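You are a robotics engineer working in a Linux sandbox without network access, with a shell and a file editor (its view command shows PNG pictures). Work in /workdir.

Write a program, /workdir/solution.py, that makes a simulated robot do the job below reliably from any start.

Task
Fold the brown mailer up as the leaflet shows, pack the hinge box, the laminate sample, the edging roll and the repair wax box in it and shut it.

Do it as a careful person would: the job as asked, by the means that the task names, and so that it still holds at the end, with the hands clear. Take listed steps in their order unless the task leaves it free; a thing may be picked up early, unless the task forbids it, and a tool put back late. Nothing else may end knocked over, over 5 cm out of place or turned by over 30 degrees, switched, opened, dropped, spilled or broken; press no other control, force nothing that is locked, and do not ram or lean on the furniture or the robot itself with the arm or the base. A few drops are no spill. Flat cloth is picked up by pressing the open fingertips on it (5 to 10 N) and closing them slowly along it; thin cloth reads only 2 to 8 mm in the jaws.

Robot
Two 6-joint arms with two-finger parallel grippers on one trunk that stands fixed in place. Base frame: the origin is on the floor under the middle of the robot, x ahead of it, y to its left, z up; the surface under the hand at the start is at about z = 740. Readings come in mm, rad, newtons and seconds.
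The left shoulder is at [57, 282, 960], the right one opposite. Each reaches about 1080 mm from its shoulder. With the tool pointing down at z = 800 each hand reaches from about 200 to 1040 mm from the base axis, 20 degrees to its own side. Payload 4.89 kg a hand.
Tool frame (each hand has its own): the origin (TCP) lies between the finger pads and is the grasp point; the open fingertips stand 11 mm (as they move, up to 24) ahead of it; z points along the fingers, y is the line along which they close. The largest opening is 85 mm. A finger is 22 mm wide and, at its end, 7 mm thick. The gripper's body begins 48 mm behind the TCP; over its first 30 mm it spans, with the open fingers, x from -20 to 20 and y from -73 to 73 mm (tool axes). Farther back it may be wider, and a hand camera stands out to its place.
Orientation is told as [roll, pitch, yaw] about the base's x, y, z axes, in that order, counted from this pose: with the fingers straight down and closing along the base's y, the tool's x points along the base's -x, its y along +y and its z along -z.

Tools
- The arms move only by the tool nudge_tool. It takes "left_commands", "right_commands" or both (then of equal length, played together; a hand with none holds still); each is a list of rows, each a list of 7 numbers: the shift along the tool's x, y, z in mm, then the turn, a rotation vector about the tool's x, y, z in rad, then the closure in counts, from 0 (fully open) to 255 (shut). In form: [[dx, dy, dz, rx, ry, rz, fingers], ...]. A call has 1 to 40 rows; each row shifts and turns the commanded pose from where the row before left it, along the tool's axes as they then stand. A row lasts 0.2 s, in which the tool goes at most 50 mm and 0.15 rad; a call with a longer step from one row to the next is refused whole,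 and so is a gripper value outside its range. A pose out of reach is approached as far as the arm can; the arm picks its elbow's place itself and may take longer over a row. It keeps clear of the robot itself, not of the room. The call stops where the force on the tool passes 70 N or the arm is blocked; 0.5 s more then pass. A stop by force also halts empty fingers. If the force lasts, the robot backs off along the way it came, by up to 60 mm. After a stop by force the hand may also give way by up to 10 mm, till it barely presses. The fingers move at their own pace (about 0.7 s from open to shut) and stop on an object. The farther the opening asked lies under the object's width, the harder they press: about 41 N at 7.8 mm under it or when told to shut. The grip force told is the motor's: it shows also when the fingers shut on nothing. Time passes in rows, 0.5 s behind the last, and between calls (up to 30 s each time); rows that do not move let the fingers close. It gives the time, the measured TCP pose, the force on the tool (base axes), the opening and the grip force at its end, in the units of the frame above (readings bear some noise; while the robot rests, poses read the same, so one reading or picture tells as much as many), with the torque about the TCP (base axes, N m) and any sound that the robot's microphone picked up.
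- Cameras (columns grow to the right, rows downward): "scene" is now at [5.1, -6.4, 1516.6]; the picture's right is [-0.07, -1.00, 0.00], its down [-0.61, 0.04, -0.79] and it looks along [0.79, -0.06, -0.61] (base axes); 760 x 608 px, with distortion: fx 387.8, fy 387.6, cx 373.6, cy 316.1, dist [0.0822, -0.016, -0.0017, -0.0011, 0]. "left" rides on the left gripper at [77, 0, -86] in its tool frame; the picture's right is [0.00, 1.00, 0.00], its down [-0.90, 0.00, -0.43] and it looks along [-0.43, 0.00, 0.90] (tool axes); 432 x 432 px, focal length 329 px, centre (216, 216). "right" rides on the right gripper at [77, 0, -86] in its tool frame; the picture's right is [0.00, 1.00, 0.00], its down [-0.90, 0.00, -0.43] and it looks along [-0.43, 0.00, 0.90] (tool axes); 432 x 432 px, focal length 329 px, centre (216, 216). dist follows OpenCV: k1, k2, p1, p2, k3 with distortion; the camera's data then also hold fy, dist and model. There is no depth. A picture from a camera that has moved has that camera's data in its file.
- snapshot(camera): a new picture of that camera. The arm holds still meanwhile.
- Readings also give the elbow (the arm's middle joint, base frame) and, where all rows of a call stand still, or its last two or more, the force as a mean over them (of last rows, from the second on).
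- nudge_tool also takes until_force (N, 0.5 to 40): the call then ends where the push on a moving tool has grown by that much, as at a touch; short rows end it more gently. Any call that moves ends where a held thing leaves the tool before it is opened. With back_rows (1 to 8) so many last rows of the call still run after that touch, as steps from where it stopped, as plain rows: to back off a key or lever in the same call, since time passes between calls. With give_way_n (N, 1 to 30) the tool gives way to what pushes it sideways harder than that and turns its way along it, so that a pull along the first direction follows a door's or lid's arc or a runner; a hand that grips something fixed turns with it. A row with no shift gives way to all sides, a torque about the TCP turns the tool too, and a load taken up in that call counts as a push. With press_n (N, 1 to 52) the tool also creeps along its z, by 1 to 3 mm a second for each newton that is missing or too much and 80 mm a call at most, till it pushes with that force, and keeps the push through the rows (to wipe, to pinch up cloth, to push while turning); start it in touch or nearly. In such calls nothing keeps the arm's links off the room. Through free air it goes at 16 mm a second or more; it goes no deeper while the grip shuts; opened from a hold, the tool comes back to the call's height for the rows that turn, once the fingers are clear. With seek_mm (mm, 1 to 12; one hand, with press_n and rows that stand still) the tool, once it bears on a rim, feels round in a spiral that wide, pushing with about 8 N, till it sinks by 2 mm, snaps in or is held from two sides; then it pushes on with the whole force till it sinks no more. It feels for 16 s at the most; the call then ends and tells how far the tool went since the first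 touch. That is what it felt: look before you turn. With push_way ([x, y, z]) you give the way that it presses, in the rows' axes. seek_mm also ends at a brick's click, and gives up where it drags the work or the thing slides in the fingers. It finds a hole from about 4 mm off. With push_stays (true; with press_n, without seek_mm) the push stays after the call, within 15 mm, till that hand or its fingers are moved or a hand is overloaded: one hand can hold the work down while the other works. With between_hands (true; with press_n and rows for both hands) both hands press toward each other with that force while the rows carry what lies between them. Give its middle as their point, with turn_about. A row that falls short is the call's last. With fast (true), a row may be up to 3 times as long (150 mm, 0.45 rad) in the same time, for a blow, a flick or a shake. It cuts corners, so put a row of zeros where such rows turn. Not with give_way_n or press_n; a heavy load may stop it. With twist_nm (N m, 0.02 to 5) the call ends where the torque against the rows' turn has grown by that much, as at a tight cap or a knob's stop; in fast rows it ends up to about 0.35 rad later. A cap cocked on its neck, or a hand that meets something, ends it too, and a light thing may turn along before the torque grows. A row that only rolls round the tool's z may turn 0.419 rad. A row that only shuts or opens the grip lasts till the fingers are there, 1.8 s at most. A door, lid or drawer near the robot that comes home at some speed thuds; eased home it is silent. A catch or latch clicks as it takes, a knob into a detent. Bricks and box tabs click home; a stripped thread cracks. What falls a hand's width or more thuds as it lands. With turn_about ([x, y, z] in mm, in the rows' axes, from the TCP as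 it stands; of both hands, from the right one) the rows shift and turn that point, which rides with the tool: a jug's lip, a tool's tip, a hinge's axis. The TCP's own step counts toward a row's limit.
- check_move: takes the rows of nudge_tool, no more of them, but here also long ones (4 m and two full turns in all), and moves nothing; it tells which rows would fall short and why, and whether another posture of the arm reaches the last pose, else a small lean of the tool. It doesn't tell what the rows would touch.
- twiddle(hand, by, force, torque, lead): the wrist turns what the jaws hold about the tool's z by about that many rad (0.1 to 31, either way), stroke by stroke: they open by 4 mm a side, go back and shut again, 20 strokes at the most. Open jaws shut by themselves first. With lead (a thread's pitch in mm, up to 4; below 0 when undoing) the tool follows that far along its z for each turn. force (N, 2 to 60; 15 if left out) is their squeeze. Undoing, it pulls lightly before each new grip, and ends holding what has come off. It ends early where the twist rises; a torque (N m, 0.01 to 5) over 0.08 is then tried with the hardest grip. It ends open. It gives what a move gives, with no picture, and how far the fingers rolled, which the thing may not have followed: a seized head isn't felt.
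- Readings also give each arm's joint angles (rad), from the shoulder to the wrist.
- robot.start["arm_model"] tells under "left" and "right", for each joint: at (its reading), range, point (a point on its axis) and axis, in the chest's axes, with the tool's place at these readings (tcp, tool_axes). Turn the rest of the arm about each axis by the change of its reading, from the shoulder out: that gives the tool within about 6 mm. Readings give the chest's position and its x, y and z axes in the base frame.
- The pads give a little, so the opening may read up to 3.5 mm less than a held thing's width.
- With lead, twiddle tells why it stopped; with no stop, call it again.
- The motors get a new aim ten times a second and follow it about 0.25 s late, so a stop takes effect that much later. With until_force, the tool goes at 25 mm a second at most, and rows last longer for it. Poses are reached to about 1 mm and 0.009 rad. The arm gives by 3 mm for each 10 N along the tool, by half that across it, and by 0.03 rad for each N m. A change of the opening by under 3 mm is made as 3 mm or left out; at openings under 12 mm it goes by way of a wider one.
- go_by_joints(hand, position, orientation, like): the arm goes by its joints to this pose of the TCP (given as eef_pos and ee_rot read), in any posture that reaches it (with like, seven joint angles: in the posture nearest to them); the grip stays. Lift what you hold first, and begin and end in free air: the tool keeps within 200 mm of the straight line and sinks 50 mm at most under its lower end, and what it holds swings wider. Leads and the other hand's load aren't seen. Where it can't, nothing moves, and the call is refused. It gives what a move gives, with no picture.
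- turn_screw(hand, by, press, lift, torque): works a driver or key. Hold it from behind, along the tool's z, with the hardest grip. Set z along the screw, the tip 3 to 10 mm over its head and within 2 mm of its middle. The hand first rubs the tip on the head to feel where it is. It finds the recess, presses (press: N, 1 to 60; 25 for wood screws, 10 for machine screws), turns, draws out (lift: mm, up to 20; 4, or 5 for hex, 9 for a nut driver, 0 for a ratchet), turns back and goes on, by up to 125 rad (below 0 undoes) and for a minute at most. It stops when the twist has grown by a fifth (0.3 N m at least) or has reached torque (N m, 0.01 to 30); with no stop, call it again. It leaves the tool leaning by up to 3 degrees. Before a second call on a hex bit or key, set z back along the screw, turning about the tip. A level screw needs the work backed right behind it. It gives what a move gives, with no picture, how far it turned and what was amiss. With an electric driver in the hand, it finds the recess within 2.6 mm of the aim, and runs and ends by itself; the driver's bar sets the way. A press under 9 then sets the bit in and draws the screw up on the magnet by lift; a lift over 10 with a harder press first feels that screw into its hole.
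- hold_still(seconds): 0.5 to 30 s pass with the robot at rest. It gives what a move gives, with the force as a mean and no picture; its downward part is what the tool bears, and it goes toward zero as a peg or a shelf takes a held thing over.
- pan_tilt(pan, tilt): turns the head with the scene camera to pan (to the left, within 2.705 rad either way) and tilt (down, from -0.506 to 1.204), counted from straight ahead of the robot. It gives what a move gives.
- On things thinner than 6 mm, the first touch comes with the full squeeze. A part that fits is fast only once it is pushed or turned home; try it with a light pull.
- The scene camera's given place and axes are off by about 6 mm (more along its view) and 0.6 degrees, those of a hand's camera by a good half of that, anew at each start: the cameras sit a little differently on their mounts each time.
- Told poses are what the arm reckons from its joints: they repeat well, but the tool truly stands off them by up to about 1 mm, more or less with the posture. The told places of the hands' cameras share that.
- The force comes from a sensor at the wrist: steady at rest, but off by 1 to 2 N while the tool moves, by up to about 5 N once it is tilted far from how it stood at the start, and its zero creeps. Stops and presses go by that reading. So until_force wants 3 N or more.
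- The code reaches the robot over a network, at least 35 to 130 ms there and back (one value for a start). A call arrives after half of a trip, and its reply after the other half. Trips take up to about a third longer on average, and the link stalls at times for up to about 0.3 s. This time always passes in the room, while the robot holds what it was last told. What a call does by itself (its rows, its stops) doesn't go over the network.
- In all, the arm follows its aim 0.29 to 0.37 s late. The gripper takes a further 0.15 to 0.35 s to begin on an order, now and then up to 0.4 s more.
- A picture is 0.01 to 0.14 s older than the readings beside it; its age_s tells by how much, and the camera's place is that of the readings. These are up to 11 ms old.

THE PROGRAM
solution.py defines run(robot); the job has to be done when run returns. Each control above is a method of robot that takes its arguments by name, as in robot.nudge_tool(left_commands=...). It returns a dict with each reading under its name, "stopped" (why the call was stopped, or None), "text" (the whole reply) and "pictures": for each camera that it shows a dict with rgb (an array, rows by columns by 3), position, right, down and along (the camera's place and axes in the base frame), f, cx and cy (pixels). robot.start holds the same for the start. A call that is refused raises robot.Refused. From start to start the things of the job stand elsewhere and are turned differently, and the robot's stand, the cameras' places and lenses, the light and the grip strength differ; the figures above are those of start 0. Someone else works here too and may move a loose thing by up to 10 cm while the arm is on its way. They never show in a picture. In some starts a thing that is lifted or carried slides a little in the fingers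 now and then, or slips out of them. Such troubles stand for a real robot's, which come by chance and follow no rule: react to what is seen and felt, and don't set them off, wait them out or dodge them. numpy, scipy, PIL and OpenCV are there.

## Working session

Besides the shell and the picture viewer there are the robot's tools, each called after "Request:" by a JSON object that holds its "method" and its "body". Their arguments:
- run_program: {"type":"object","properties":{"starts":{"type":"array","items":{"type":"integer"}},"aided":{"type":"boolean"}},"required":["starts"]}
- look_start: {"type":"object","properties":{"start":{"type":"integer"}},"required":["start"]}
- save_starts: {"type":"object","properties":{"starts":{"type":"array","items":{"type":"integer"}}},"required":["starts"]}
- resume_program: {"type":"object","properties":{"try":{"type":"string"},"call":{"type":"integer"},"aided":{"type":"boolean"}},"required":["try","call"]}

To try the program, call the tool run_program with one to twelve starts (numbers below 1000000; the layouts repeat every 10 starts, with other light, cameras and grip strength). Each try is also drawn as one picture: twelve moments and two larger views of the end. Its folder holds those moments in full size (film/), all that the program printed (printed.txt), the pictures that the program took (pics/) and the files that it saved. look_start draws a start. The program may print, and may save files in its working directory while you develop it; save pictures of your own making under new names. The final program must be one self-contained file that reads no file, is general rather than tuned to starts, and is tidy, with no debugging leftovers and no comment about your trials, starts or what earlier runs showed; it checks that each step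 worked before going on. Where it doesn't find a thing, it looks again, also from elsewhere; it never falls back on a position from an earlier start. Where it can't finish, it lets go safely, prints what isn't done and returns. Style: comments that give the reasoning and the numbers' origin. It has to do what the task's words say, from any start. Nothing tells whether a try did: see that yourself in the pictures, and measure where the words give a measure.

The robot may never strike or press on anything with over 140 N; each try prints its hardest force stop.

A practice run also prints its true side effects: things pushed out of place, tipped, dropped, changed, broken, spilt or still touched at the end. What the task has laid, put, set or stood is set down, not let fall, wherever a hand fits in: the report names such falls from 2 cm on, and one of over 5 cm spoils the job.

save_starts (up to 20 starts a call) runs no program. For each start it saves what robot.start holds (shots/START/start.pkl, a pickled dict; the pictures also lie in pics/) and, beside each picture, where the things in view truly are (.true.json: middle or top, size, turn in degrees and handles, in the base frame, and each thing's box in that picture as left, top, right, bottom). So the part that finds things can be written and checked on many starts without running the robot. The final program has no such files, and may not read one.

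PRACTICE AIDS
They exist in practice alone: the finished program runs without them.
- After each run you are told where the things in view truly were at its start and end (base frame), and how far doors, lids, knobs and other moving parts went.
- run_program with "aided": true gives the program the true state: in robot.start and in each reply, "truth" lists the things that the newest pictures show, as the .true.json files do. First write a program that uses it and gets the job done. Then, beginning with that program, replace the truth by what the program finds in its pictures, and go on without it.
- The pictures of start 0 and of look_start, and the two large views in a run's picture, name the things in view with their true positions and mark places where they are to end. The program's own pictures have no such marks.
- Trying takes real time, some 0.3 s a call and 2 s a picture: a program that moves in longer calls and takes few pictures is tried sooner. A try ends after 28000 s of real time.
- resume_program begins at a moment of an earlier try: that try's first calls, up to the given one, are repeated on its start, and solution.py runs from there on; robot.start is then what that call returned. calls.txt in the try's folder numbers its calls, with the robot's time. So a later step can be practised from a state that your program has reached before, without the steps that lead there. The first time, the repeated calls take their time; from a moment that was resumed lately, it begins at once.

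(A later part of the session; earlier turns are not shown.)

```bash
cd /workdir && cat src/g_pack.py src/h_shut.py
```

```text
# ---------------------------------------------------------------- packing
# Inside, the tray measures 190 x 125 mm. The large things go along the back wall and the small ones
# before them. The lid's wings need 7 mm along the sides, and its flap 8 mm along the front.

FLOOR = 3


def places_for(name, s):
    """Where the gripper's width lets it set a thing down, and where the thing is to end: (u, v)."""
    if name in LARGE:
        u = s * (82 - ITEMS[name][1][0] / 2)
        return (u, 0), (u, 36)
    return ((s * 20, -20), (s * 48, -20)) if name == WAX else ((s * 33, -20),) * 2


class Packer(Tray):
    def __init__(self, robot):
        super().__init__(robot)
        self.holder, self.packed = 0, []

    def hold_rim(self, s, depth):
        """Hand s presses on top of its side wall, leaning out of the way; the other one lets go."""
        arms, F, R = self.arms, self.frame, ori(az(s, 0), 32, az(s, -66))
        if self.holder != s:
            arms.move(s, F.pose((s * 190, -10, 150), R), F.pose((s * 115, -14, 100), R), gap=0)
            arms.move(s, F.pose((s * 107, -14, 80), R), step=15)
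        arms.move(s, F.pose((s * 107, -14, 71), R),
                  F.pose((s * (107 - depth / 20), -14 - depth / 10, 71 - depth), R), step=5)
        if arms.force(s)[2] < 4:
            raise Trouble('the hand does not bear on the side wall')
        if self.holder == -s:
            self.leave_rim()
        self.holder = s

    def leave_rim(self):
        s, self.holder = self.holder, 0
        self.arms.lift(s, 20)
        self.arms.move(s, self.arms.shifted(s, self.frame.R @ (s * 60, -10, 30)))
        self.stand_by(s)

    def beside(self, s, u=270, height=125):
        """On the way between the tray and the table, clear of the lid's wing."""
        R = self.arms.aim[s][1]
        return self.frame.pose((s * u, -12, height), self.frame.R.T @ R, tips(45))

    def placed(self, name, place):
        return Item(name, ITEMS[name][1], *self.frame.world((*place, 0))[:2], self.frame.yaw)

    def inside(self, item):
        u, v, _ = self.frame.local(item.frame.o)
        return abs(u) < 98 and abs(v) < 64

    def peer(self, s, u, v=5):
        """A picture from over the tray, or from over the table beside it."""
        self.arms.move(s, (*self.frame.pose((u, v, 120), ori(), tips(FULL_GAP)), FULL_GAP), rest=2)
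        return self.view(s)

    def shove(self, s, start, end, R, gap):
        """Fingertips on the floor of the tray push a thing to its place."""
        def at(p, w):
            return (*self.frame.pose((*p, w), R, tips(gap)), gap)

        self.arms.move(s, at(start, 90), at(start, 35))
        if not self.arms.move(s, at(start, 11), step=8, touch=10):
            self.arms.move(s, at(end, 11), step=6, rest=1)
            self.arms.move(s, at(0.9 * np.array(end) + 0.1 * np.array(start), 14))
        self.arms.lift(s, 105)

    def drag(self, s, item, xy, yaw):
        """Two fingertips press on a thing with about 10 N and move it: they grip it better than
        what it lies on does. The camera is kept off the lid and the other hand."""
        arms, F, gap = self.arms, self.frame, 26
        turn = 0 if item.round else wrap(yaw - item.frame.yaw, 180)
        camera = F.yaw + az(s, -65)
        if not item.round:
            camera += wrap(item.frame.yaw + turn / 2 + 90 - camera, 180) - turn / 2
        arms.move(s, *[(*grip_pose(item.xy, w, ori(camera), gap), gap) for w in (120, 92)])
        if arms.move(s, grip_pose(item.xy, 12, ori(camera), gap), step=8, touch=4):
            w = arms.height(s) - 3
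            arms.move(s, grip_pose(item.xy, w, ori(camera), gap))
            arms.move(s, grip_pose(xy, w, ori(camera + turn), gap), step=6, rest=1)
        arms.lift(s, 120 - arms.height(s))

    def find_fallen(self, s, name):
        """Looks under the hand, in the tray, beside it and all over. It may lie on any face."""
        a, b, c = ITEMS[name][1]
        sizes = [(a, b, c), (a, c, b), (b, c, a)]
        self.arms.lift(s, max(120 - self.arms.height(s), 10))
        u, v, _ = self.frame.local(self.arms.pose(s)[0])
        for place in ((u, v if abs(u) > 230 else 5), (s * 10, 5), (s * 190, 5), (s * 330, 40)):
            view = self.peer(s, *place)
            item = self.spot(name, [view], 8, 0, sizes)
            if item:
                self.items[name] = self.inside(item) and self.spot(name, [view], 8, FLOOR, sizes) or item
                return
        self.items[name] = self.search(name, [s])

    def free_fallen(self, s, name):
        """One move toward a fallen thing's lying where it can be gripped; False once it does."""
        F, item = self.frame, self.items[name]
        u, v, _ = F.local(item.footprint()).T
        if self.inside(item):
            goal = self.placed(name, places_for(name, s)[0])
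        else:
            goal = Item(name, item.size, *F.world((s * 220, 20, 0))[:2], item.frame.yaw)
        if item.size != ITEMS[name][1]:
            across = item.frame.R[:2, 1]
            self.drag(s, item, item.xy + 32 * across * np.sign(across @ (goal.xy - item.xy)),
                      item.frame.yaw)
        elif (goal.distance(item.footprint()).max() > 7 if self.inside(item) else
              ((abs(u) < 150) & (v < 130)).any()):
            self.drag(s, item, goal.xy, goal.frame.yaw)
        else:
            return False
        self.find_fallen(s, name)
        return True

    def put_in(self, s, name):
        """One go at getting a thing from where it lies to its place; returns whether it is there."""
        arms, F, item = self.arms, self.frame, self.items[name]
        (u, v), end = places_for(name, s)
        xy, R = F.world((u, v, 0))[:2], F.R @ ori(az(s, 0) if name in LARGE else -90)
        width = item.size[PACK_AXIS[name]]
        if self.inside(item):
            Q = R if item.round else rot(W, wrap(item.frame.yaw - F.yaw, 180)) @ R
            arms.move(s, (*grip_pose(item.xy, 100, Q, width), width + 10))
            if not self.close_on(s, item.xy, Q, width, 10, FLOOR):
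                self.find_fallen(s, name)
                return False
        else:
            arms.move(s, self.beside(s))
            if not self.take(s, name, lambda it: self.grasp(s, it, [PACK_AXIS[name]], [0])):
                self.bring(name, F.world(BLANK_POINTS))
                return False
            # It travels just above the other things, and rises only to cross the wall.
            arms.move(s, arms.shifted(s, 18 * W), grip_pose(F.world((s * 230, -5, 0))[:2], 38, R, width),
                      *[grip_pose(F.world((a, -5, 0))[:2], 90, R, width) for a in (s * 175, u)], step=35)
        self.set_down(s, xy, R, width, FLOOR)
        arms.move(s, grip_pose(xy, 90, R, width), step=25)
        if name in LARGE:
            self.shove(s, (u, -38), (u, 0.5), ori(-90, 6, 90), 15)
        elif name == WAX:
            self.shove(s, (-s * 34, v), (-s * 1.5, v), ori(-90, 12, az(s, 0)), 0)
        self.items[name] = self.placed(name, end)
        self.packed.append(name)
        return True

    def arrange(self, s):
        """Checks the things that this hand has packed, and corrects any that lies 5 mm off."""
        for _ in range(5):
            view = self.peer(s, s * 25)
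            for name in (name for name in self.packed if self.sides[name] == s):
                item = self.spot(name, [view], 8, FLOOR)
                if not (item and self.inside(item)):
                    self.packed.remove(name)
                    return
                self.items[name], goal = item, self.placed(name, places_for(name, s)[1])
                if goal.distance(item.footprint()).max() > 5:
                    self.drag(s, item, goal.xy, goal.frame.yaw)
                    break
            else:
                return

    def pack(self, name):
        s = self.sides[name]
        if self.holder != -s:
            self.hold_rim(-s, 10)
        for _ in range(12):
            try:
                if self.free_fallen(s, name) or not self.put_in(s, name):
                    continue
            except Slipped:
                print(f'The {name} slipped out of the fingers.')
            else:
                self.arrange(s)
                if name in self.packed:
                    self.arms.move(s, self.beside(s))
                    return
            self.find_fallen(s, name)
        raise Trouble(f'the {name} could not be put in')


# ---------------------------------------------------------------- shutting
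# The lid turns about the top of the back wall. Its opening is counted from shut (0); left alone
# it stands at about 113 degrees.

LID_HINGE, LID_LENGTH = np.array([0, 64, 64.5]), 124.7


def lid_axes(opening):
    """Along the lid from its hinge, and out of its inner face."""
    return (np.array([0, -cosd(opening), sind(opening)]),
            np.array([0, -sind(opening), -cosd(opening)]))


def wing_fork_way(F, s, opening, angle, gap, turn=None):
    """Fingers astride a wing, coming from above and outside; they lead it by 8 degrees."""
    along, inward = lid_axes(opening)
    turn = angle + 8 * (angle > 0) if turn is None else turn
    out = s * cosd(turn) * U + sind(turn) * inward
    x, z = cosd(55) * out - sind(55) * along, -sind(55) * out - cosd(55) * along
    p = LID_HINGE + 62 * along + s * (92.2 + 24 * cosd(angle)) * U + 24 * sind(angle) * inward
    return (*F.pose(p, np.stack([x, np.cross(z, x), z], 1), tips(gap)), gap)


def wing_push_way(F, s, opening, angle, clear=0.0):
    """Shut fingertips on the outer face of a wing."""
    along, inward = lid_axes(opening)
    R = ori(az(s, lin(angle, (30, 130), (-90, -60))), lin(angle, (30, 130), (50, 35)),
            az(s, lin(angle, (0, 60, 140), (18, 0, -55))))
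    radius, normal = lin(angle, (0, 90), (41, 44)), s * sind(angle) * U - cosd(angle) * inward
    return F.pose(LID_HINGE + lin(angle, (0, 90), (52, 62)) * along
                  + s * (92.2 + radius * cosd(angle)) * U + radius * sind(angle) * inward
                  + normal * (clear + standoff(normal, R)), R)


def flap_way(F, s, opening, angle, gap, lean, radius=22):
    """Fingers astride the flap."""
    p = (LID_HINGE + LID_LENGTH * lid_axes(opening)[0] + radius * lid_axes(opening - angle)[0]
         + s * 40 * U)
    return (*F.pose(p, ori(az(s, 0), lean, -90), tips(gap)), gap)


def lid_way(F, s, opening, clear=0.0):
    """Shut fingertips on the lid's outer face."""
    along, inward = lid_axes(opening)
    R = ori(-90, lin(opening, (50, 110), (0, 12)), az(s, 0))
    return F.pose(LID_HINGE + 108 * along - inward * (clear + standoff(inward, R)) + s * 10 * U, R)


def rear_finger_way(F, s, opening, gap, lean, radius=89):
    """The rear finger of the open hand on the lid."""
    along, inward = lid_axes(opening)
    return (*F.pose(LID_HINGE + radius * along - 1.5 * inward + s * 25 * U,
                    ori(az(s, 0), lean, -90), tips(gap, -s * gap / 2)), gap)


def tuck_way(F, s, opening, angle):
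    """One fingertip on the lid and one on the flap, each 36 mm from the crease between them."""
    (along, inward), (down, inside) = lid_axes(opening), lid_axes(opening - angle)
    crease = LID_HINGE + LID_LENGTH * along + s * 25 * U
    a, b = crease - 36 * along - 1.5 * inward, crease + 36 * down - 1.5 * inside
    gap = norm(a - b)
    return (*F.pose((a + b) / 2, ori(az(s, 0), angle / 2 - opening, -90), tips(gap)), gap)


class Job(Packer):
    @property
    def opening(self):
        return 180 - self.state['back'] - self.state['lid']

    def fold_wing(self, s):
        name = SIDE[s] + ' wing'
        self.hold_rim(-s, 22)
        self.stand_by(s)
        self.look([s, 0])
        if self.state[name] < 25:
            self.turn_wing(s)
        self.push_wing(s)
        self.state.update(back=90, lid=-22)
        self.check_fold(s, name, (-10, 100), 80)

    def turn_wing(self, s):
        """A push from behind would swing the whole lid, so the wing is first turned in the fingers."""
        arms, F = self.arms, self.frame
        p, R, gap = wing_fork_way(F, s, self.opening, 0, 70)
        arms.move(s, (F.pose((s * 230, 20, 170), ori())[0], R, gap), (p - 60 * R[:, 2], R))
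        arms.move(s, (p, R), step=15)
        arms.move(s, *[wing_fork_way(F, s, b, 0, g) for b, g in ((self.opening, 40), (110, 20), (108, 8))],
                  step=10, rest=3)
        arms.move(s, *[wing_fork_way(F, s, 108, a, 8) for a in (10, 20, 35, 50, 65, 80)], step=12)
        arms.move(s, *[wing_fork_way(F, s, 110, a, g, a) for a, g in ((65, 10), (50, 20), (40, 36))],
                  step=15)
        arms.move(s, arms.shifted(s, -60 * arms.aim[s][1][:, 2]), step=20)

    def push_wing(self, s):
        """From the side, right over onto the lid."""
        arms, F = self.arms, self.frame
        p, R = wing_push_way(F, s, 118, 20, 10)
        arms.move(s, (p + F.R @ (s * 60, 0, 30), R, 0))
        arms.move(s, (p, R), step=20)
        arms.move(s, *[wing_push_way(F, s, lin(a, (30, 80, 150), (114, 106, 112)), a)
                       for a in (*range(30, 170, 15), 178)], step=10)
        arms.wait(4)
        arms.move(s, *[wing_push_way(F, s, 112, a) for a in range(160, 50, -20)], step=20)
        arms.move(s, arms.shifted(s, F.R @ (s * 70, -20, 40)))
        self.stand_by(s)

    def fold_flap(self, s):
        """Turned between the fingers by 100 degrees, it stays at about 57."""
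        arms, F = self.arms, self.frame
        p, R, gap = flap_way(F, s, self.opening, 0, 80, 5)
        arms.move(s, F.pose((s * 200, 0, 250), ori(az(s, -45), 10, -90)), (p + 60 * W, R, gap))
        arms.move(s, (p, R), step=15)
        arms.move(s, *[flap_way(F, s, b, 0, g, 0) for b, g in ((105, 60), (98, 40), (92, 20), (90, 8))],
                  step=10, rest=3)
        angles = (10, 20, 30, 40, 55, 70, 85, 100)
        openings = np.interp(angles, (20, 100), (90, 115))
        arms.move(s, *[flap_way(F, s, b, a, 8, 98 - b + a) for a, b in zip(angles, openings)], step=12)
        arms.wait(3)
        arms.move(s, *[flap_way(F, s, 112, a, g, a - 22) for a, g in ((85, 8), (70, 10), (58, 30))],
                  step=15)
        arms.move(s, flap_way(F, s, 112, 58, 30, 36, 85), step=20)
        arms.move(s, F.pose((s * 200, 0, 230), ori(-90, 20, az(s, 0))), gap=0)
        self.stand_by(s)
        self.state['flap'] = 57
        self.look([s, 0], {'flap': (0, 90), 'lid': (-30, 20)})
        if self.state['flap'] < 40:
            raise Trouble('the flap is not folded')

    def lower_lid(self, s):
        """Brings the wings down into the tray. One that lands on a wall is felt as a push."""
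        arms, F = self.arms, self.frame
        p, R = lid_way(F, s, 122, 8)
        arms.move(s, F.pose((s * 170, 60, 200), F.R.T @ R), (p + F.R @ (s * 130, 0, 0), R), (p, R), gap=0)
        arms.move(s, *[lid_way(F, s, b) for b in (110, 100, 90, 80)], step=10)
        blocked = arms.move(s, *[lid_way(F, s, b) for b in range(70, 20, -10)], step=10, touch=8)
        if not blocked:
            arms.wait(3)
            arms.move(s, *[lid_way(F, s, b) for b in range(40, 90, 10)], step=20)
        arms.lift(s, 70)
        arms.move(s, F.pose((s * 200, 0, 230), ori(-90, 20, az(s, 0))))
        self.stand_by(s)
        self.state['lid'] = 33
        self.look([s, 0], {'lid': (-30, 60), 'flap': (0, 90)})
        if blocked:
            raise Trouble('a wing met a side wall')

    def shut(self, s):
        """Two fingertips close the angle between lid and flap while they bring the flap's edge
        down behind the front wall. Then the rear one presses the lid home."""
        arms, F = self.arms, self.frame
        p, R, gap = rear_finger_way(F, s, 72, 80, -12, 95)
        arms.move(s, F.pose((s * 200, 0, 230), ori(az(s, -45))), (p + 50 * W, R, gap))
        arms.move(s, (p, R), rear_finger_way(F, s, 62, 75, -14, 92), rear_finger_way(F, s, 52, 70, -16),
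                  step=12)
        arms.move(s, *[tuck_way(F, s, *a) for a in ((46, 68), (42, 78), (38, 92), (34, 106), (31, 114),
                                                    (26, 116), (20, 113))], step=6)
        arms.move(s, rear_finger_way(F, s, 19, 60, 25), rear_finger_way(F, s, 18, 84, 10), step=10)
        arms.move(s, *[rear_finger_way(F, s, b, 84, 5) for b in (12, 6, 0, -3)], step=5)
        arms.wait(4)
        arms.move(s, arms.shifted(s, 60 * W), step=10)
        self.stand_by(s)
        self.state['flap'] = 90
        self.check_fold(s, 'lid', (-30, 90), 84)

    def steps(self):
        def packing(s, pair):
            return lambda: self.pack(next(name for name in pair if self.sides[name] == s * self.sides[WAX]))

        return [
            ('survey', self.survey),
            ('lay', self.lay_out),
            ('back', self.raise_back_wall),
            ('hold', lambda: self.hold_flat(-1)),
            ('front', lambda: self.insist(1, self.fold_front_wall)),
            ('rbe', lambda: self.insist(1, self.fold_ear, 1)),
            ('rfe', lambda: self.insist(1, self.fold_ear, -1)),
            ('swap', lambda: self.change_hands(1)),
            ('lbe', lambda: self.insist(-1, self.fold_ear, 1)),
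            ('lfe', lambda: self.insist(-1, self.fold_ear, -1)),
            ('square', lambda: self.insist(-1, self.square_walls)),
            ('lroll', lambda: self.lock_side(-1, False)),
            ('swap2', lambda: self.change_hands(-1)),
            ('wingb', lambda: self.bend_wing_back(1)),
            ('rroll', lambda: self.lock_side(1, True)),
            ('p1', packing(1, LARGE)),
            ('p2', packing(1, SMALL)),
            ('p3', packing(-1, LARGE)),
            ('p4', packing(-1, SMALL)),
            ('rwing', lambda: self.insist(1, self.fold_wing)),
            ('lwing', lambda: self.insist(-1, self.fold_wing)),
            ('flap', lambda: self.insist(-1, self.fold_flap)),
            ('lower', lambda: self.insist(-1, self.lower_lid)),
            ('shut', lambda: self.insist(-1, self.shut)),
            ('end', lambda: (self.leave_rim(), self.look([1, -1, 0]))),
        ]
```

```bash
cd /workdir && cat src/c_find.py src/e_lay.py
```

```text
def find_table(view, state):
    """x of the table's front edge and y of its middle. The grey top ends in brown at its front
    (a wooden edge) and at its left (the side of the next table)."""
    xs, ys = np.arange(450, 760, 2.0), np.arange(-450, 450, 10.0)
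    edge = grey_end(view, state, grid(xs[::-1], ys).swapaxes(0, 1))[0]
    xs, ys = np.arange(edge + 40, edge + 300, 10.0), np.arange(350, 800, 2.0)
    return edge, grey_end(view, state, grid(xs, ys))[1] - TABLE_SIZE[1] / 2


def grey_end(view, state, lines):
    """The place at which most of these parallel lines on the table pass from grey to brown."""
    pixels = view.project(lines, state)
    brown = np.clip(sample(view.warm, pixels) / 0.25, 0, 1)
    rise = cv2.filter2D(brown, -1, np.float32([[-1] * 8 + [0] + [2] * 4]) / 8, anchor=(8, 0))
    rise[cv2.erode(sample(view.free, pixels), np.ones((1, 17))) < 0.99] = 0
    step = int(np.argmax(np.maximum(rise, 0).sum(0)[8:-6])) + 8
    slope = np.maximum(np.diff(brown[rise[:, step] > 0.3, step - 5:step + 6].sum(0)), 0) ** 2
    if slope.sum() < 1:
        raise Trouble('the edge of the table is not in sight')
    near = lines[0, step - 5:step + 6]
    return slope @ (near[1:] + near[:-1]) / 2 / slope.sum()


def on_table(points, table, margin=0):
    x, y = points[..., 0] - table[0], points[..., 1] - table[1]
    return (x > margin) & (x < TABLE_SIZE[0] - margin) & (abs(y) < TABLE_SIZE[1] / 2 - margin)


def find_blank(view, state, table):
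    """Pose of the flat blank and how well it matches (1 at best): a map of the table is searched
    for card inside its outline and none in a band around it, at every turn."""
    cell, half = 4, 85
    xs, ys = (np.arange(a, b, cell) for a, b in ((table[0] - 400, table[0] + 1000),
                                                 (table[1] - 800, table[1] + 800)))
    points = grid(xs, ys)
    pixels = view.project(points, state)
    card = np.float32((2 * sample(card_colour(view), pixels) - 1) * on_table(points, table))
    best = (-1, 0, 0, 0)
    for yaw in range(-180, 180, 4):
        inside = np.zeros((2 * half + 1,) * 2, np.float32)
        for corners in MAILER.corners.values():
            cells = (corners @ rot(W, yaw).T)[:, 1::-1] / cell + half
            cv2.fillPoly(inside, [np.round(cells).astype(np.int32)], 1)
        pattern = 2 * inside - cv2.dilate(inside, np.ones((11, 11)))
        _, top, _, (j, i) = cv2.minMaxLoc(cv2.matchTemplate(card, pattern, cv2.TM_CCORR))
        best = max(best, (top / np.abs(pattern).sum(), xs[i + half], ys[j + half], yaw))
    return dict(zip(('x', 'y', 'yaw'), map(float, best[1:]))), best[0]


# The things to pack: colour and size (length, width, height), measured in the pictures.
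ITEMS = {'hinge box': ('blue', (80, 45, 18)), 'repair wax box': ('red', (70, 35, 17)),
         'laminate sample': ('brown', (70, 45, 18)), 'edging roll': ('brown', (54, 54, 19))}
WAX, ROLL = 'repair wax box', 'edging roll'


class Item:
    def __init__(self, name, size, x, y, yaw, misfit=0.0):
        self.name, self.size, self.misfit = name, size, misfit
        self.frame, self.xy = Frame(x, y, yaw), np.array([x, y])
        self.round = size[0] == size[1]

    def distance(self, points):
        """From points to the item, as seen from above."""
        p = abs(self.frame.local(points)[..., :2])
        if self.round:
            return np.linalg.norm(p, axis=-1) - self.size[0] / 2
        return np.linalg.norm(np.maximum(p - np.array(self.size[:2]) / 2, 0), axis=-1)

    def footprint(self):
        a, b = self.size[0] / 2, self.size[1] / 2
        if self.round:
            return self.frame.world([(a * cosd(t), a * sind(t), 0) for t in range(0, 360, 15)])
        return self.frame.world([(a, b, 0), (-a, b, 0), (-a, -b, 0), (a, -b, 0)])


def colour_masks(view, colour):
    """Pixels that are surely, and that are faintly, of a colour. Log(red / green) is 0.43 of the
    warmth for card, in light or shade, 0.57 of it for the two brown things, and more for red."""
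    if colour == 'blue':
        strength, sure, faint = -view.warm, 0.5, 0.2
    elif colour == 'red':
        strength, sure, faint = (view.red - 0.6 * view.warm) * (view.warm > 0), 0.2, 0.075
    else:
        rusty = cv2.GaussianBlur(view.red - 0.45 * view.warm, (0, 0), 0.8) > 0.03
        strength, sure, faint = view.red * (view.red < 0.7 * view.warm + 0.03) * rusty, 0.275, 0.235
    strength = cv2.GaussianBlur(strength * (view.free > 0) * (view.light > -2.1), (0, 0), 0.7)
    return np.uint8(strength > sure), np.uint8(strength > faint)


def on_plane(view, state, pixel, z):
    """The point at height z that a pixel shows, found by Newton's method for any lens."""
    eye, axes = view.place(state)
    c = view.picture
    ray = axes @ ((pixel[0] - c['cx']) / c['f'], (pixel[1] - c['cy']) / c['f'], 1)
    point = eye + ray * (z - eye[2]) / min(ray[2], -0.05)
    for _ in range(3):
        at, dx, dy = view.project([point, point + U, point + V], state)
        point[:2] += np.linalg.lstsq(np.stack([dx - at, dy - at], 1), pixel - at, rcond=None)[0]
    return point


def fit_item(view, state, name, size, hull, middle, floor):
    """Lays a block of this size so that it reaches as far as the hull in 24 directions."""
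    ways = np.array([(cosd(a), sind(a)) for a in range(0, 360, 15)]).T
    seen = (hull @ ways).max(0) + 0.5
    scale = norm(middle - view.place(state)[0]) / view.picture['f']

    low = size[2] if name == 'laminate sample' and size[2] < 20 else 0    # its sides are plywood

    def misses(p):
        foot = Item(name, size, *p[:3]).footprint() + floor * W
        corners = np.vstack([foot + low * W, foot + size[2] * W])
        reach = (view.project(corners, state) @ ways).max(0)
        return np.append((reach + p[3] - seen) * scale, p[3] * 2)

    yaw = min(range(0, 180, 15), key=lambda a: norm(misses((*middle[:2], a, 0))))
    best = least_squares(misses, (*middle[:2], yaw, 0), loss='soft_l1', max_nfev=25)
    return Item(name, size, *best.x[:3], misfit=float(np.sqrt(np.mean(best.fun ** 2))))


def find_item(view, state, name, allowed, floor=0.0, sizes=None):
    """Best match for the item among the patches of its colour at allowed places, or None."""
    colour, size = ITEMS[name]
    sure, faint = colour_masks(view, colour)
    count, labels, stats, centres = cv2.connectedComponentsWithStats(faint)
    areas = stats[:, cv2.CC_STAT_AREA]
    found = []
    for k in np.flatnonzero(np.bincount(labels[sure > 0], minlength=count) > 12):
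        middle = on_plane(view, state, centres[k], TABLE_Z + floor + size[2] / 2)
        scale = norm(middle - view.place(state)[0]) / view.picture['f']
        if not (350 < areas[k] * scale ** 2 < 7000 and allowed(middle)):
            continue
        patch = labels == k
        if colour != 'brown':
            # A white band 18 mm wide parts a thin coloured line from the rest of a box's top.
            apart = cv2.distanceTransform(np.uint8(~patch), cv2.DIST_L2, 3) * scale
            patch = (apart < 24) & (faint > 0) & (areas[labels] > 5)
        hull = cv2.convexHull(cv2.findNonZero(np.uint8(patch)))[:, 0]
        found += [fit_item(view, state, name, s, hull, middle, floor) for s in sizes or [size]]
    return min(found, key=lambda item: item.misfit, default=None)


# ---------------------------------------------------------------- finding and laying out

ROOM = Frame(0, 0, 0)
# Each hand packs one of the large things and one of the small. The wax box is gripped along its
# length (axis 0), so that the gripper's wide body lies along the tray's.
LARGE, SMALL = ('hinge box', 'laminate sample'), (WAX, ROLL)
PACK_AXIS = {**dict.fromkeys(LARGE, 1), **dict.fromkeys(SMALL, 0)}
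BLANK_POINTS = np.vstack([rim[::3, 0] for rim in MAILER.rims.values()])
PIVOT = 40 * V      # every point 105 mm from here lies on card, however the blank is turned


def pivot_pose(frame):
    return np.array([*frame.world(PIVOT)[:2], frame.yaw])


def swept(way):
    """Points that the flat blank covers at poses along a way of (pivot x, pivot y, turn)."""
    poses = [a + (b - a) * t for a, b in zip(way, way[1:])
             for t in np.linspace(0, 1, 2 + int(max(norm((b - a)[:2]) / 20, abs(b - a)[2] / 6)))]
    return np.array([Frame(*pose).world(BLANK_POINTS - PIVOT) for pose in poses])


class Bench:
    """What is known of the table and the things on it, and the handling of loose things."""

    def __init__(self, robot):
        self.robot, self.arms = robot, Arms(robot)
        # Blur moves an edge between card and table 0.75 pixels toward the darker card.
        self.state = {(camera, 'blur'): -0.75 for camera in ('left', 'right', 'scene')}
        self.grey, self.items, self.sides, self.table, self.others = {}, {}, {}, None, None

    @property
    def frame(self):
        return box_frame(self.state)

    @property
    def workplace(self):
        """The front wall overhangs the table, so that a finger can get under it."""
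        return Frame(self.table[0] + 40, self.table[1], -90)

    def view(self, s=0):
        camera = SIDE.get(s, 'scene')
        picture = self.robot.snapshot(camera=camera)['pictures'][camera]
        view = View(camera, picture, self.arms.read(s, 'finger_gap') if s else 0)
        if camera not in self.grey:
            self.grey[camera] = table_grey(view)
        return view.balance(self.grey[camera])

    def overview(self, s, apart=290, lean=10):
        middle = self.table[1] if self.table else 0
        return np.array([600, middle - s * apart, 1150]), ori(180, lean, 180), FULL_GAP

    def locate_blank(self):
        """Coarsely in the scene picture, then exactly in those of the hands. Returns the views."""
        for head in (None, (0, 0.7), (-0.3, 0.8), (0.3, 0.8)):
            self.arms.both({s: [self.overview(s, 340 if head else 290)] for s in SIDE}, rest=1)
            if head:
                self.robot.pan_tilt(pan=head[0], tilt=head[1])
            views = [self.view(s) for s in (0, 1, -1)]
            try:
                table = self.table or find_table(views[0], self.state)
            except Trouble:
                continue
            pose, match = find_blank(views[0], self.state, table)
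            state, agree = fit(MAILER, views[1:], {**self.state, **pose},
                               {'x': 20, 'y': 20, 'yaw': 5}, (24, 16, 10, 6, 4, 3))
            if match > 0.55 and agree > 60:
                self.state, self.table = state, table
                return views
        raise Trouble('the flat mailer was not found')

    def measure_edge(self, views):
        edge, middle = self.table
        lines = grid(np.arange(edge + 45, edge - 45, -1.0), middle + np.arange(-500, 500, 8.0))
        self.table = (float(np.mean([grey_end(view, self.state, lines.swapaxes(0, 1))[0]
                                     for view in views])), middle)

    def survey(self):
        scene, *views = self.locate_blank()
        self.calibrate()
        # The blank, now well placed, shows how the scene camera is off.
        self.state = fit(MAILER, [scene], self.state, camera_spread('scene', 6, 0.6),
                         (10, 6, 3, 2, 2))[0]
        self.table = find_table(scene, self.state)
        self.measure_edge(views)
        for name in sorted(ITEMS, key=lambda name: name != ROLL):
            self.items[name] = self.spot(name, views) or self.search(name)
        for pair in (LARGE, SMALL):
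            self.sides.update(zip(sorted(pair, key=lambda name: self.items[name].xy[1]), (1, -1)))
        # Whatever else is brown on the table is the leaflet's pictures.
        points = grid(self.table[0] + np.arange(0, 600, 4), self.table[1] + np.arange(-600, 600, 4))
        pixels = scene.project(points, self.state)
        blank = cv2.dilate(MAILER.mask(scene, self.state), np.ones((13, 13)))
        brown = (sample(scene.warm, pixels) > 0.25) & (sample(blank, pixels) == 0)
        brown = cv2.erode(np.uint8(brown & on_table(points, self.table, 30)), np.ones((3, 3))) > 0
        for item in self.items.values():
            brown &= item.distance(points) > 35
        self.others = cKDTree(np.vstack([points[brown], 9999 * W]))

    def spot(self, name, views, misfit=5.0, floor=0, sizes=None):
        """The item as these views show it over the table, or None."""
        def allowed(point):
            twin = [item for other, item in self.items.items()
                    if other != name and ITEMS[other][0] == ITEMS[name][0]]
            return on_table(point, self.table, 5) and all(t.distance(point) > 0 for t in twin)

        found = [find_item(view, self.state, name, allowed, floor, sizes) for view in views]
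        found = [item for item in found if item and item.misfit < misfit]
        return min(found, key=lambda item: item.misfit, default=None)

    def search(self, name, hands=(1, -1)):
        """Looks for an item from several places high over the table."""
        for apart, lean in ((290, 10), (160, 20), (400, 0)):
            self.arms.both({s: [self.overview(s, apart, lean)] for s in hands}, rest=1)
            item = self.spot(name, [self.view(s) for s in hands])
            if item:
                return item
        item = self.spot(name, [self.view()])
        if not item:
            raise Trouble(f'the {name} was not found')
        return item

    def calibrate(self):
        """A hand camera's offset turns with the hand and the blank does not, so views of the
        blank from three sides part the two."""
        y = np.clip(self.frame.world(PIVOT)[1], self.table[1] - 60, self.table[1] + 60)
        F, views = Frame(self.workplace.x, y, -90), []
        for u, v, w, camera in ((190, 70, 250, -165), (190, 90, 230, -10), (170, -20, 270, -90)):
            self.arms.both({s: [F.pose((s * u, v, w), ori(az(s, camera)))] for s in SIDE}, rest=2)
            views += [self.view(s) for s in SIDE]
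        spread = {'x': 10, 'y': 10, 'yaw': 2,
                  **camera_spread('left', 3, 0.3), **camera_spread('right', 3, 0.3)}
        state, agree = fit(MAILER, views, self.state, spread, (12, 8, 4, 3, 3))
        if agree < 250:
            raise Trouble('the blank is not where it was laid')
        self.state = state

    # ------------------------------------------------------------ loose things

    def grasp(self, s, item, axes, leans, then=None):
        """The most upright grip that the hand reaches: (rotation in the room, width), or None.
        Axis 0 closes along the item's length and axis 1 along its width."""
        rivals = [other for other in self.items.values() if other.name != item.name]
        options = []
        for axis in axes:
            cameras = (180, 135, 225) if item.round else (
                180 + wrap(item.frame.yaw + 90 * (axis == 0) - 180, 180),)
            for camera, lean, back in itertools.product(cameras, leans, (0, 180)):
                R, width = ori(camera, lean, camera + back), item.size[axis]
                fingers = item.frame.o + np.outer((-1, 1), R[:, 1]) * (width / 2 + 15)
                crowded = any(other.distance(fingers).min() < 14 for other in rivals)
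                # The wrist's housing, 300 mm up, stands out 180 mm to the hand's own side; past
                # the table's right end there is 45 mm of room.
                housing = item.xy[1] - 300 * R[1, 2] - 180 * s
                if (lean or not back) and housing > self.table[1] - TABLE_SIZE[1] / 2 - 35:
                    options.append((lean + 60 * crowded + 40 * (width > 75), len(options), R, width))
        for _, _, R, width in sorted(options):
            way = [grip_pose(item.xy, w, R, width) for w in (120, 4)]
            if self.arms.reaches(s, *way, *([grip_pose(then, 4, R, width)] if then is not None else [])):
                return R, width
        return None

    def take(self, s, name, choose):
        """Grips an item and lifts it 15 mm. It is looked at from 150 and from 45 mm, since it may
        be moved meanwhile. choose(item) gives the grip; returns it, or None if there is none."""
        arms, height = self.arms, 150
        for _ in range(8):
            item = self.items[name]
            grip = choose(item)
            if not grip:
                return None
            R, width = grip
            if height < 150:
                arms.move(s, grip_pose(item.xy, height, R, width), step=30, rest=2)
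            else:
                arms.move(s, (*grip_pose(item.xy, height, R, width), FULL_GAP), rest=2)
            seen = self.spot(name, [self.view(s)], 3.0)
            if not seen or norm(seen.xy - item.xy) > 25:
                arms.move(s, grip_pose(item.xy, 150, R, width))
                self.items[name] = seen or self.spot(name, [self.view(s)]) or self.search(name, [s])
                height = 150
                continue
            self.items[name] = seen
            if height == 150:
                height = 45
                continue
            if not seen.round:
                R = rot(W, wrap(seen.frame.yaw - item.frame.yaw, 180)) @ R
            if self.close_on(s, seen.xy, R, width, 20):
                return grip
            height = 150
        raise Trouble(f'the {name} could not be gripped')

    def close_on(self, s, xy, R, width, play, floor=0):
        """Comes down with the fingers `play` wider than the thing; returns whether it is held."""
        arms, gap = self.arms, min(FULL_GAP, width + play)
        arms.move(s, (*grip_pose(xy, floor + 32, R, width), gap), step=15)
        if not arms.move(s, grip_pose(xy, floor + 5, R, width), step=6, touch=12):
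            # 6 mm under its width gives about 25 N: it holds, and spares a light carton.
            arms.move(s, gap=width - 6, rest=2)
            if arms.read(s, 'grip_force') > 8 and abs(arms.read(s, 'finger_gap') - width) < 5:
                arms.carrying = s
                arms.move(s, grip_pose(xy, floor + 20, R, width), step=8)
                return True
            arms.move(s, gap=gap, rest=1)
        arms.lift(s, 90)
        return False

    def set_down(self, s, xy, R, width, floor=0):
        """Lowers what is held to the height at which it was taken, and lets go."""
        arms = self.arms
        arms.move(s, grip_pose(xy, floor + 27, R, width), step=15)
        arms.move(s, grip_pose(xy, floor + 4, R, width), step=5, rest=1, touch=20)
        arms.carrying = None
        arms.move(s, gap=width + 5, rest=2)
        arms.move(s, grip_pose(xy, floor + 27, R, width), step=8)

    def in_the_way(self, item, covered):
        """Of the blank, or of the hands, which fold within 250 mm to each side of it. An item
        should also lie on the side of the hand that is to pack it, and well within its reach."""
        u, v, _ = self.workplace.local(item.footprint()).T
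        return (item.distance(covered).min() < 18 or (self.sides[item.name] * u).min() < 250
                or v.max() > 330)

    def bring(self, name, covered):
        """Puts an item at a free place beside the workplace, where its hand reaches it upright."""
        s, F = self.sides[name], self.workplace
        places = [F.world((s * u, v, 0)) for u in range(310, 440, 20) for v in range(20, 240, 20)]
        rivals = [other for other in self.items.values() if other.name != name]
        places = [p for p in places if np.linalg.norm(covered - p, axis=-1).min() > 65
                  and self.others.query(p)[0] > 130 and all(r.distance(p) > 75 for r in rivals)]
        if not places:
            raise Trouble(f'there is no free place for the {name}')
        xy = min(places, key=lambda p: norm(F.local(p) - (s * 310, 90, 0)))[:2]
        for _ in range(4):
            hand = 1 if F.local(self.items[name].frame.o)[0] > 0 else -1
            try:
                grip = self.take(hand, name, lambda it: self.grasp(hand, it, (1, 0), (0, 12, 24), xy))
                if not grip:
                    raise Trouble(f'the {name} is out of reach')
                R, width = grip
                item = self.items[name]
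                # Carried 40 mm up: over the other things, with little way to fall.
                self.arms.move(hand, *[grip_pose(p, 45, R, width) for p in (item.xy, xy)], step=25)
                self.set_down(hand, xy, R, width)
                self.items[name] = Item(name, item.size, *xy, item.frame.yaw)
                self.arms.move(hand, grip_pose(xy, 150, R, width))
                return
            except Slipped:
                self.arms.lift(hand, 110)
                self.items[name] = self.spot(name, [self.view(hand)]) or self.search(name, [hand])
        raise Trouble(f'the {name} keeps slipping')

    # ------------------------------------------------------------ laying the blank

    def plan_way(self):
        """Slides the blank straight to the workplace, or first to a place where it can be turned:
        whichever keeps it off the leaflet, overhangs least and has the fewest things in its way."""
        start, goal = pivot_pose(self.frame), pivot_pose(self.workplace)
        goal[2] = start[2] + wrap(goal[2] - start[2])
        ways = [[start, goal]]
        for x, y in itertools.product((20, 70, 120), (-120, -60, 0)):
            via = goal[:2] + (x, y)
            ways.append([start, np.append(via, start[2]), np.append(via, goal[2]), goal])

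        def cost(way):
            points = swept(way)
            # The leaflet's pictures have a white margin of up to 35 mm.
            near = np.maximum(55 - self.others.query(points)[0].min(1), 0).max()
            overhang = max(self.table[0] - points[..., 0].min() - 100, 0)
            hit = sum(self.in_the_way(item, points) for item in self.items.values())
            return 30 * near + 6 * overhang + 80 * hit + 60 * len(way)

        return min(ways, key=cost)

    def slide(self, goal):
        """Two shut fingers press on the blank with about 10 N and move it, by 50 degrees at most:
        they grip card better than the table does. Returns whether that was the whole way."""
        start = pivot_pose(self.frame)
        turn = wrap(goal[2] - start[2])
        share = min(1, 50 / max(abs(turn), 1))

        def finger(s, t, w):
            middle = start[:2] + (goal - start)[:2] * share * t
            offset = rot(W, turn * share * (t - 0.5)) @ (-105 * s * V)
            return (*ROOM.pose(np.append(middle, w) + offset, ori(180, 24, 180 + 55 * s)), 0)

        self.arms.both({s: [finger(s, 0, 100), finger(s, 0, 40), finger(s, 0, 12)] for s in SIDE})
        self.arms.both({s: [finger(s, 0, -1)] for s in SIDE}, step=4)
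        self.arms.both({s: [finger(s, t / 7, -1) for t in range(8)] for s in SIDE}, step=8)
        self.arms.both({s: [finger(s, 1, 40)] for s in SIDE}, step=10)
        return share == 1

    def lay_out(self):
        way = self.plan_way()
        for _ in range(30):
            start = pivot_pose(self.frame)
            way[0] = np.append(start[:2], way[1][2] + wrap(start[2] - way[1][2]))
            covered = swept(way)
            blocking = [name for name, item in self.items.items() if self.in_the_way(item, covered)]
            miss = way[1] - way[0]
            if blocking:
                self.bring(blocking[0], covered)
            elif len(way) > 2 and norm(miss[:2]) < 15 and abs(miss[2]) < 8:
                way.pop(1)
                continue
            elif norm(miss[:2]) > 3.5 or abs(miss[2]) > 1.2:
                self.slide(way[1])
            else:
                # Here the cameras see the blank as they will see it while it is folded.
                self.calibrate()
                scene = self.locate_blank()[0]
                self.state = fit(MAILER, [scene], self.state, camera_spread('scene', 4, 0.4),
                                 (4, 2, 2))[0]
                return
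            views = self.locate_blank()[1:]
            for name, item in self.items.items():
                self.items[name] = self.spot(name, views) or item
        raise Trouble('the blank could not be laid at the edge of the table')


def camera_spread(camera, shift, turn):
    return {(camera, i): shift if i < 3 else turn for i in range(6)}


def grip_pose(xy, height, R, width):
    """Fingertips at an opening of `width` about xy, their lowest corner `height` over the table."""
    return ROOM.pose((*xy, height + 11 * abs(R[2, 0])), R, tips(width))
```

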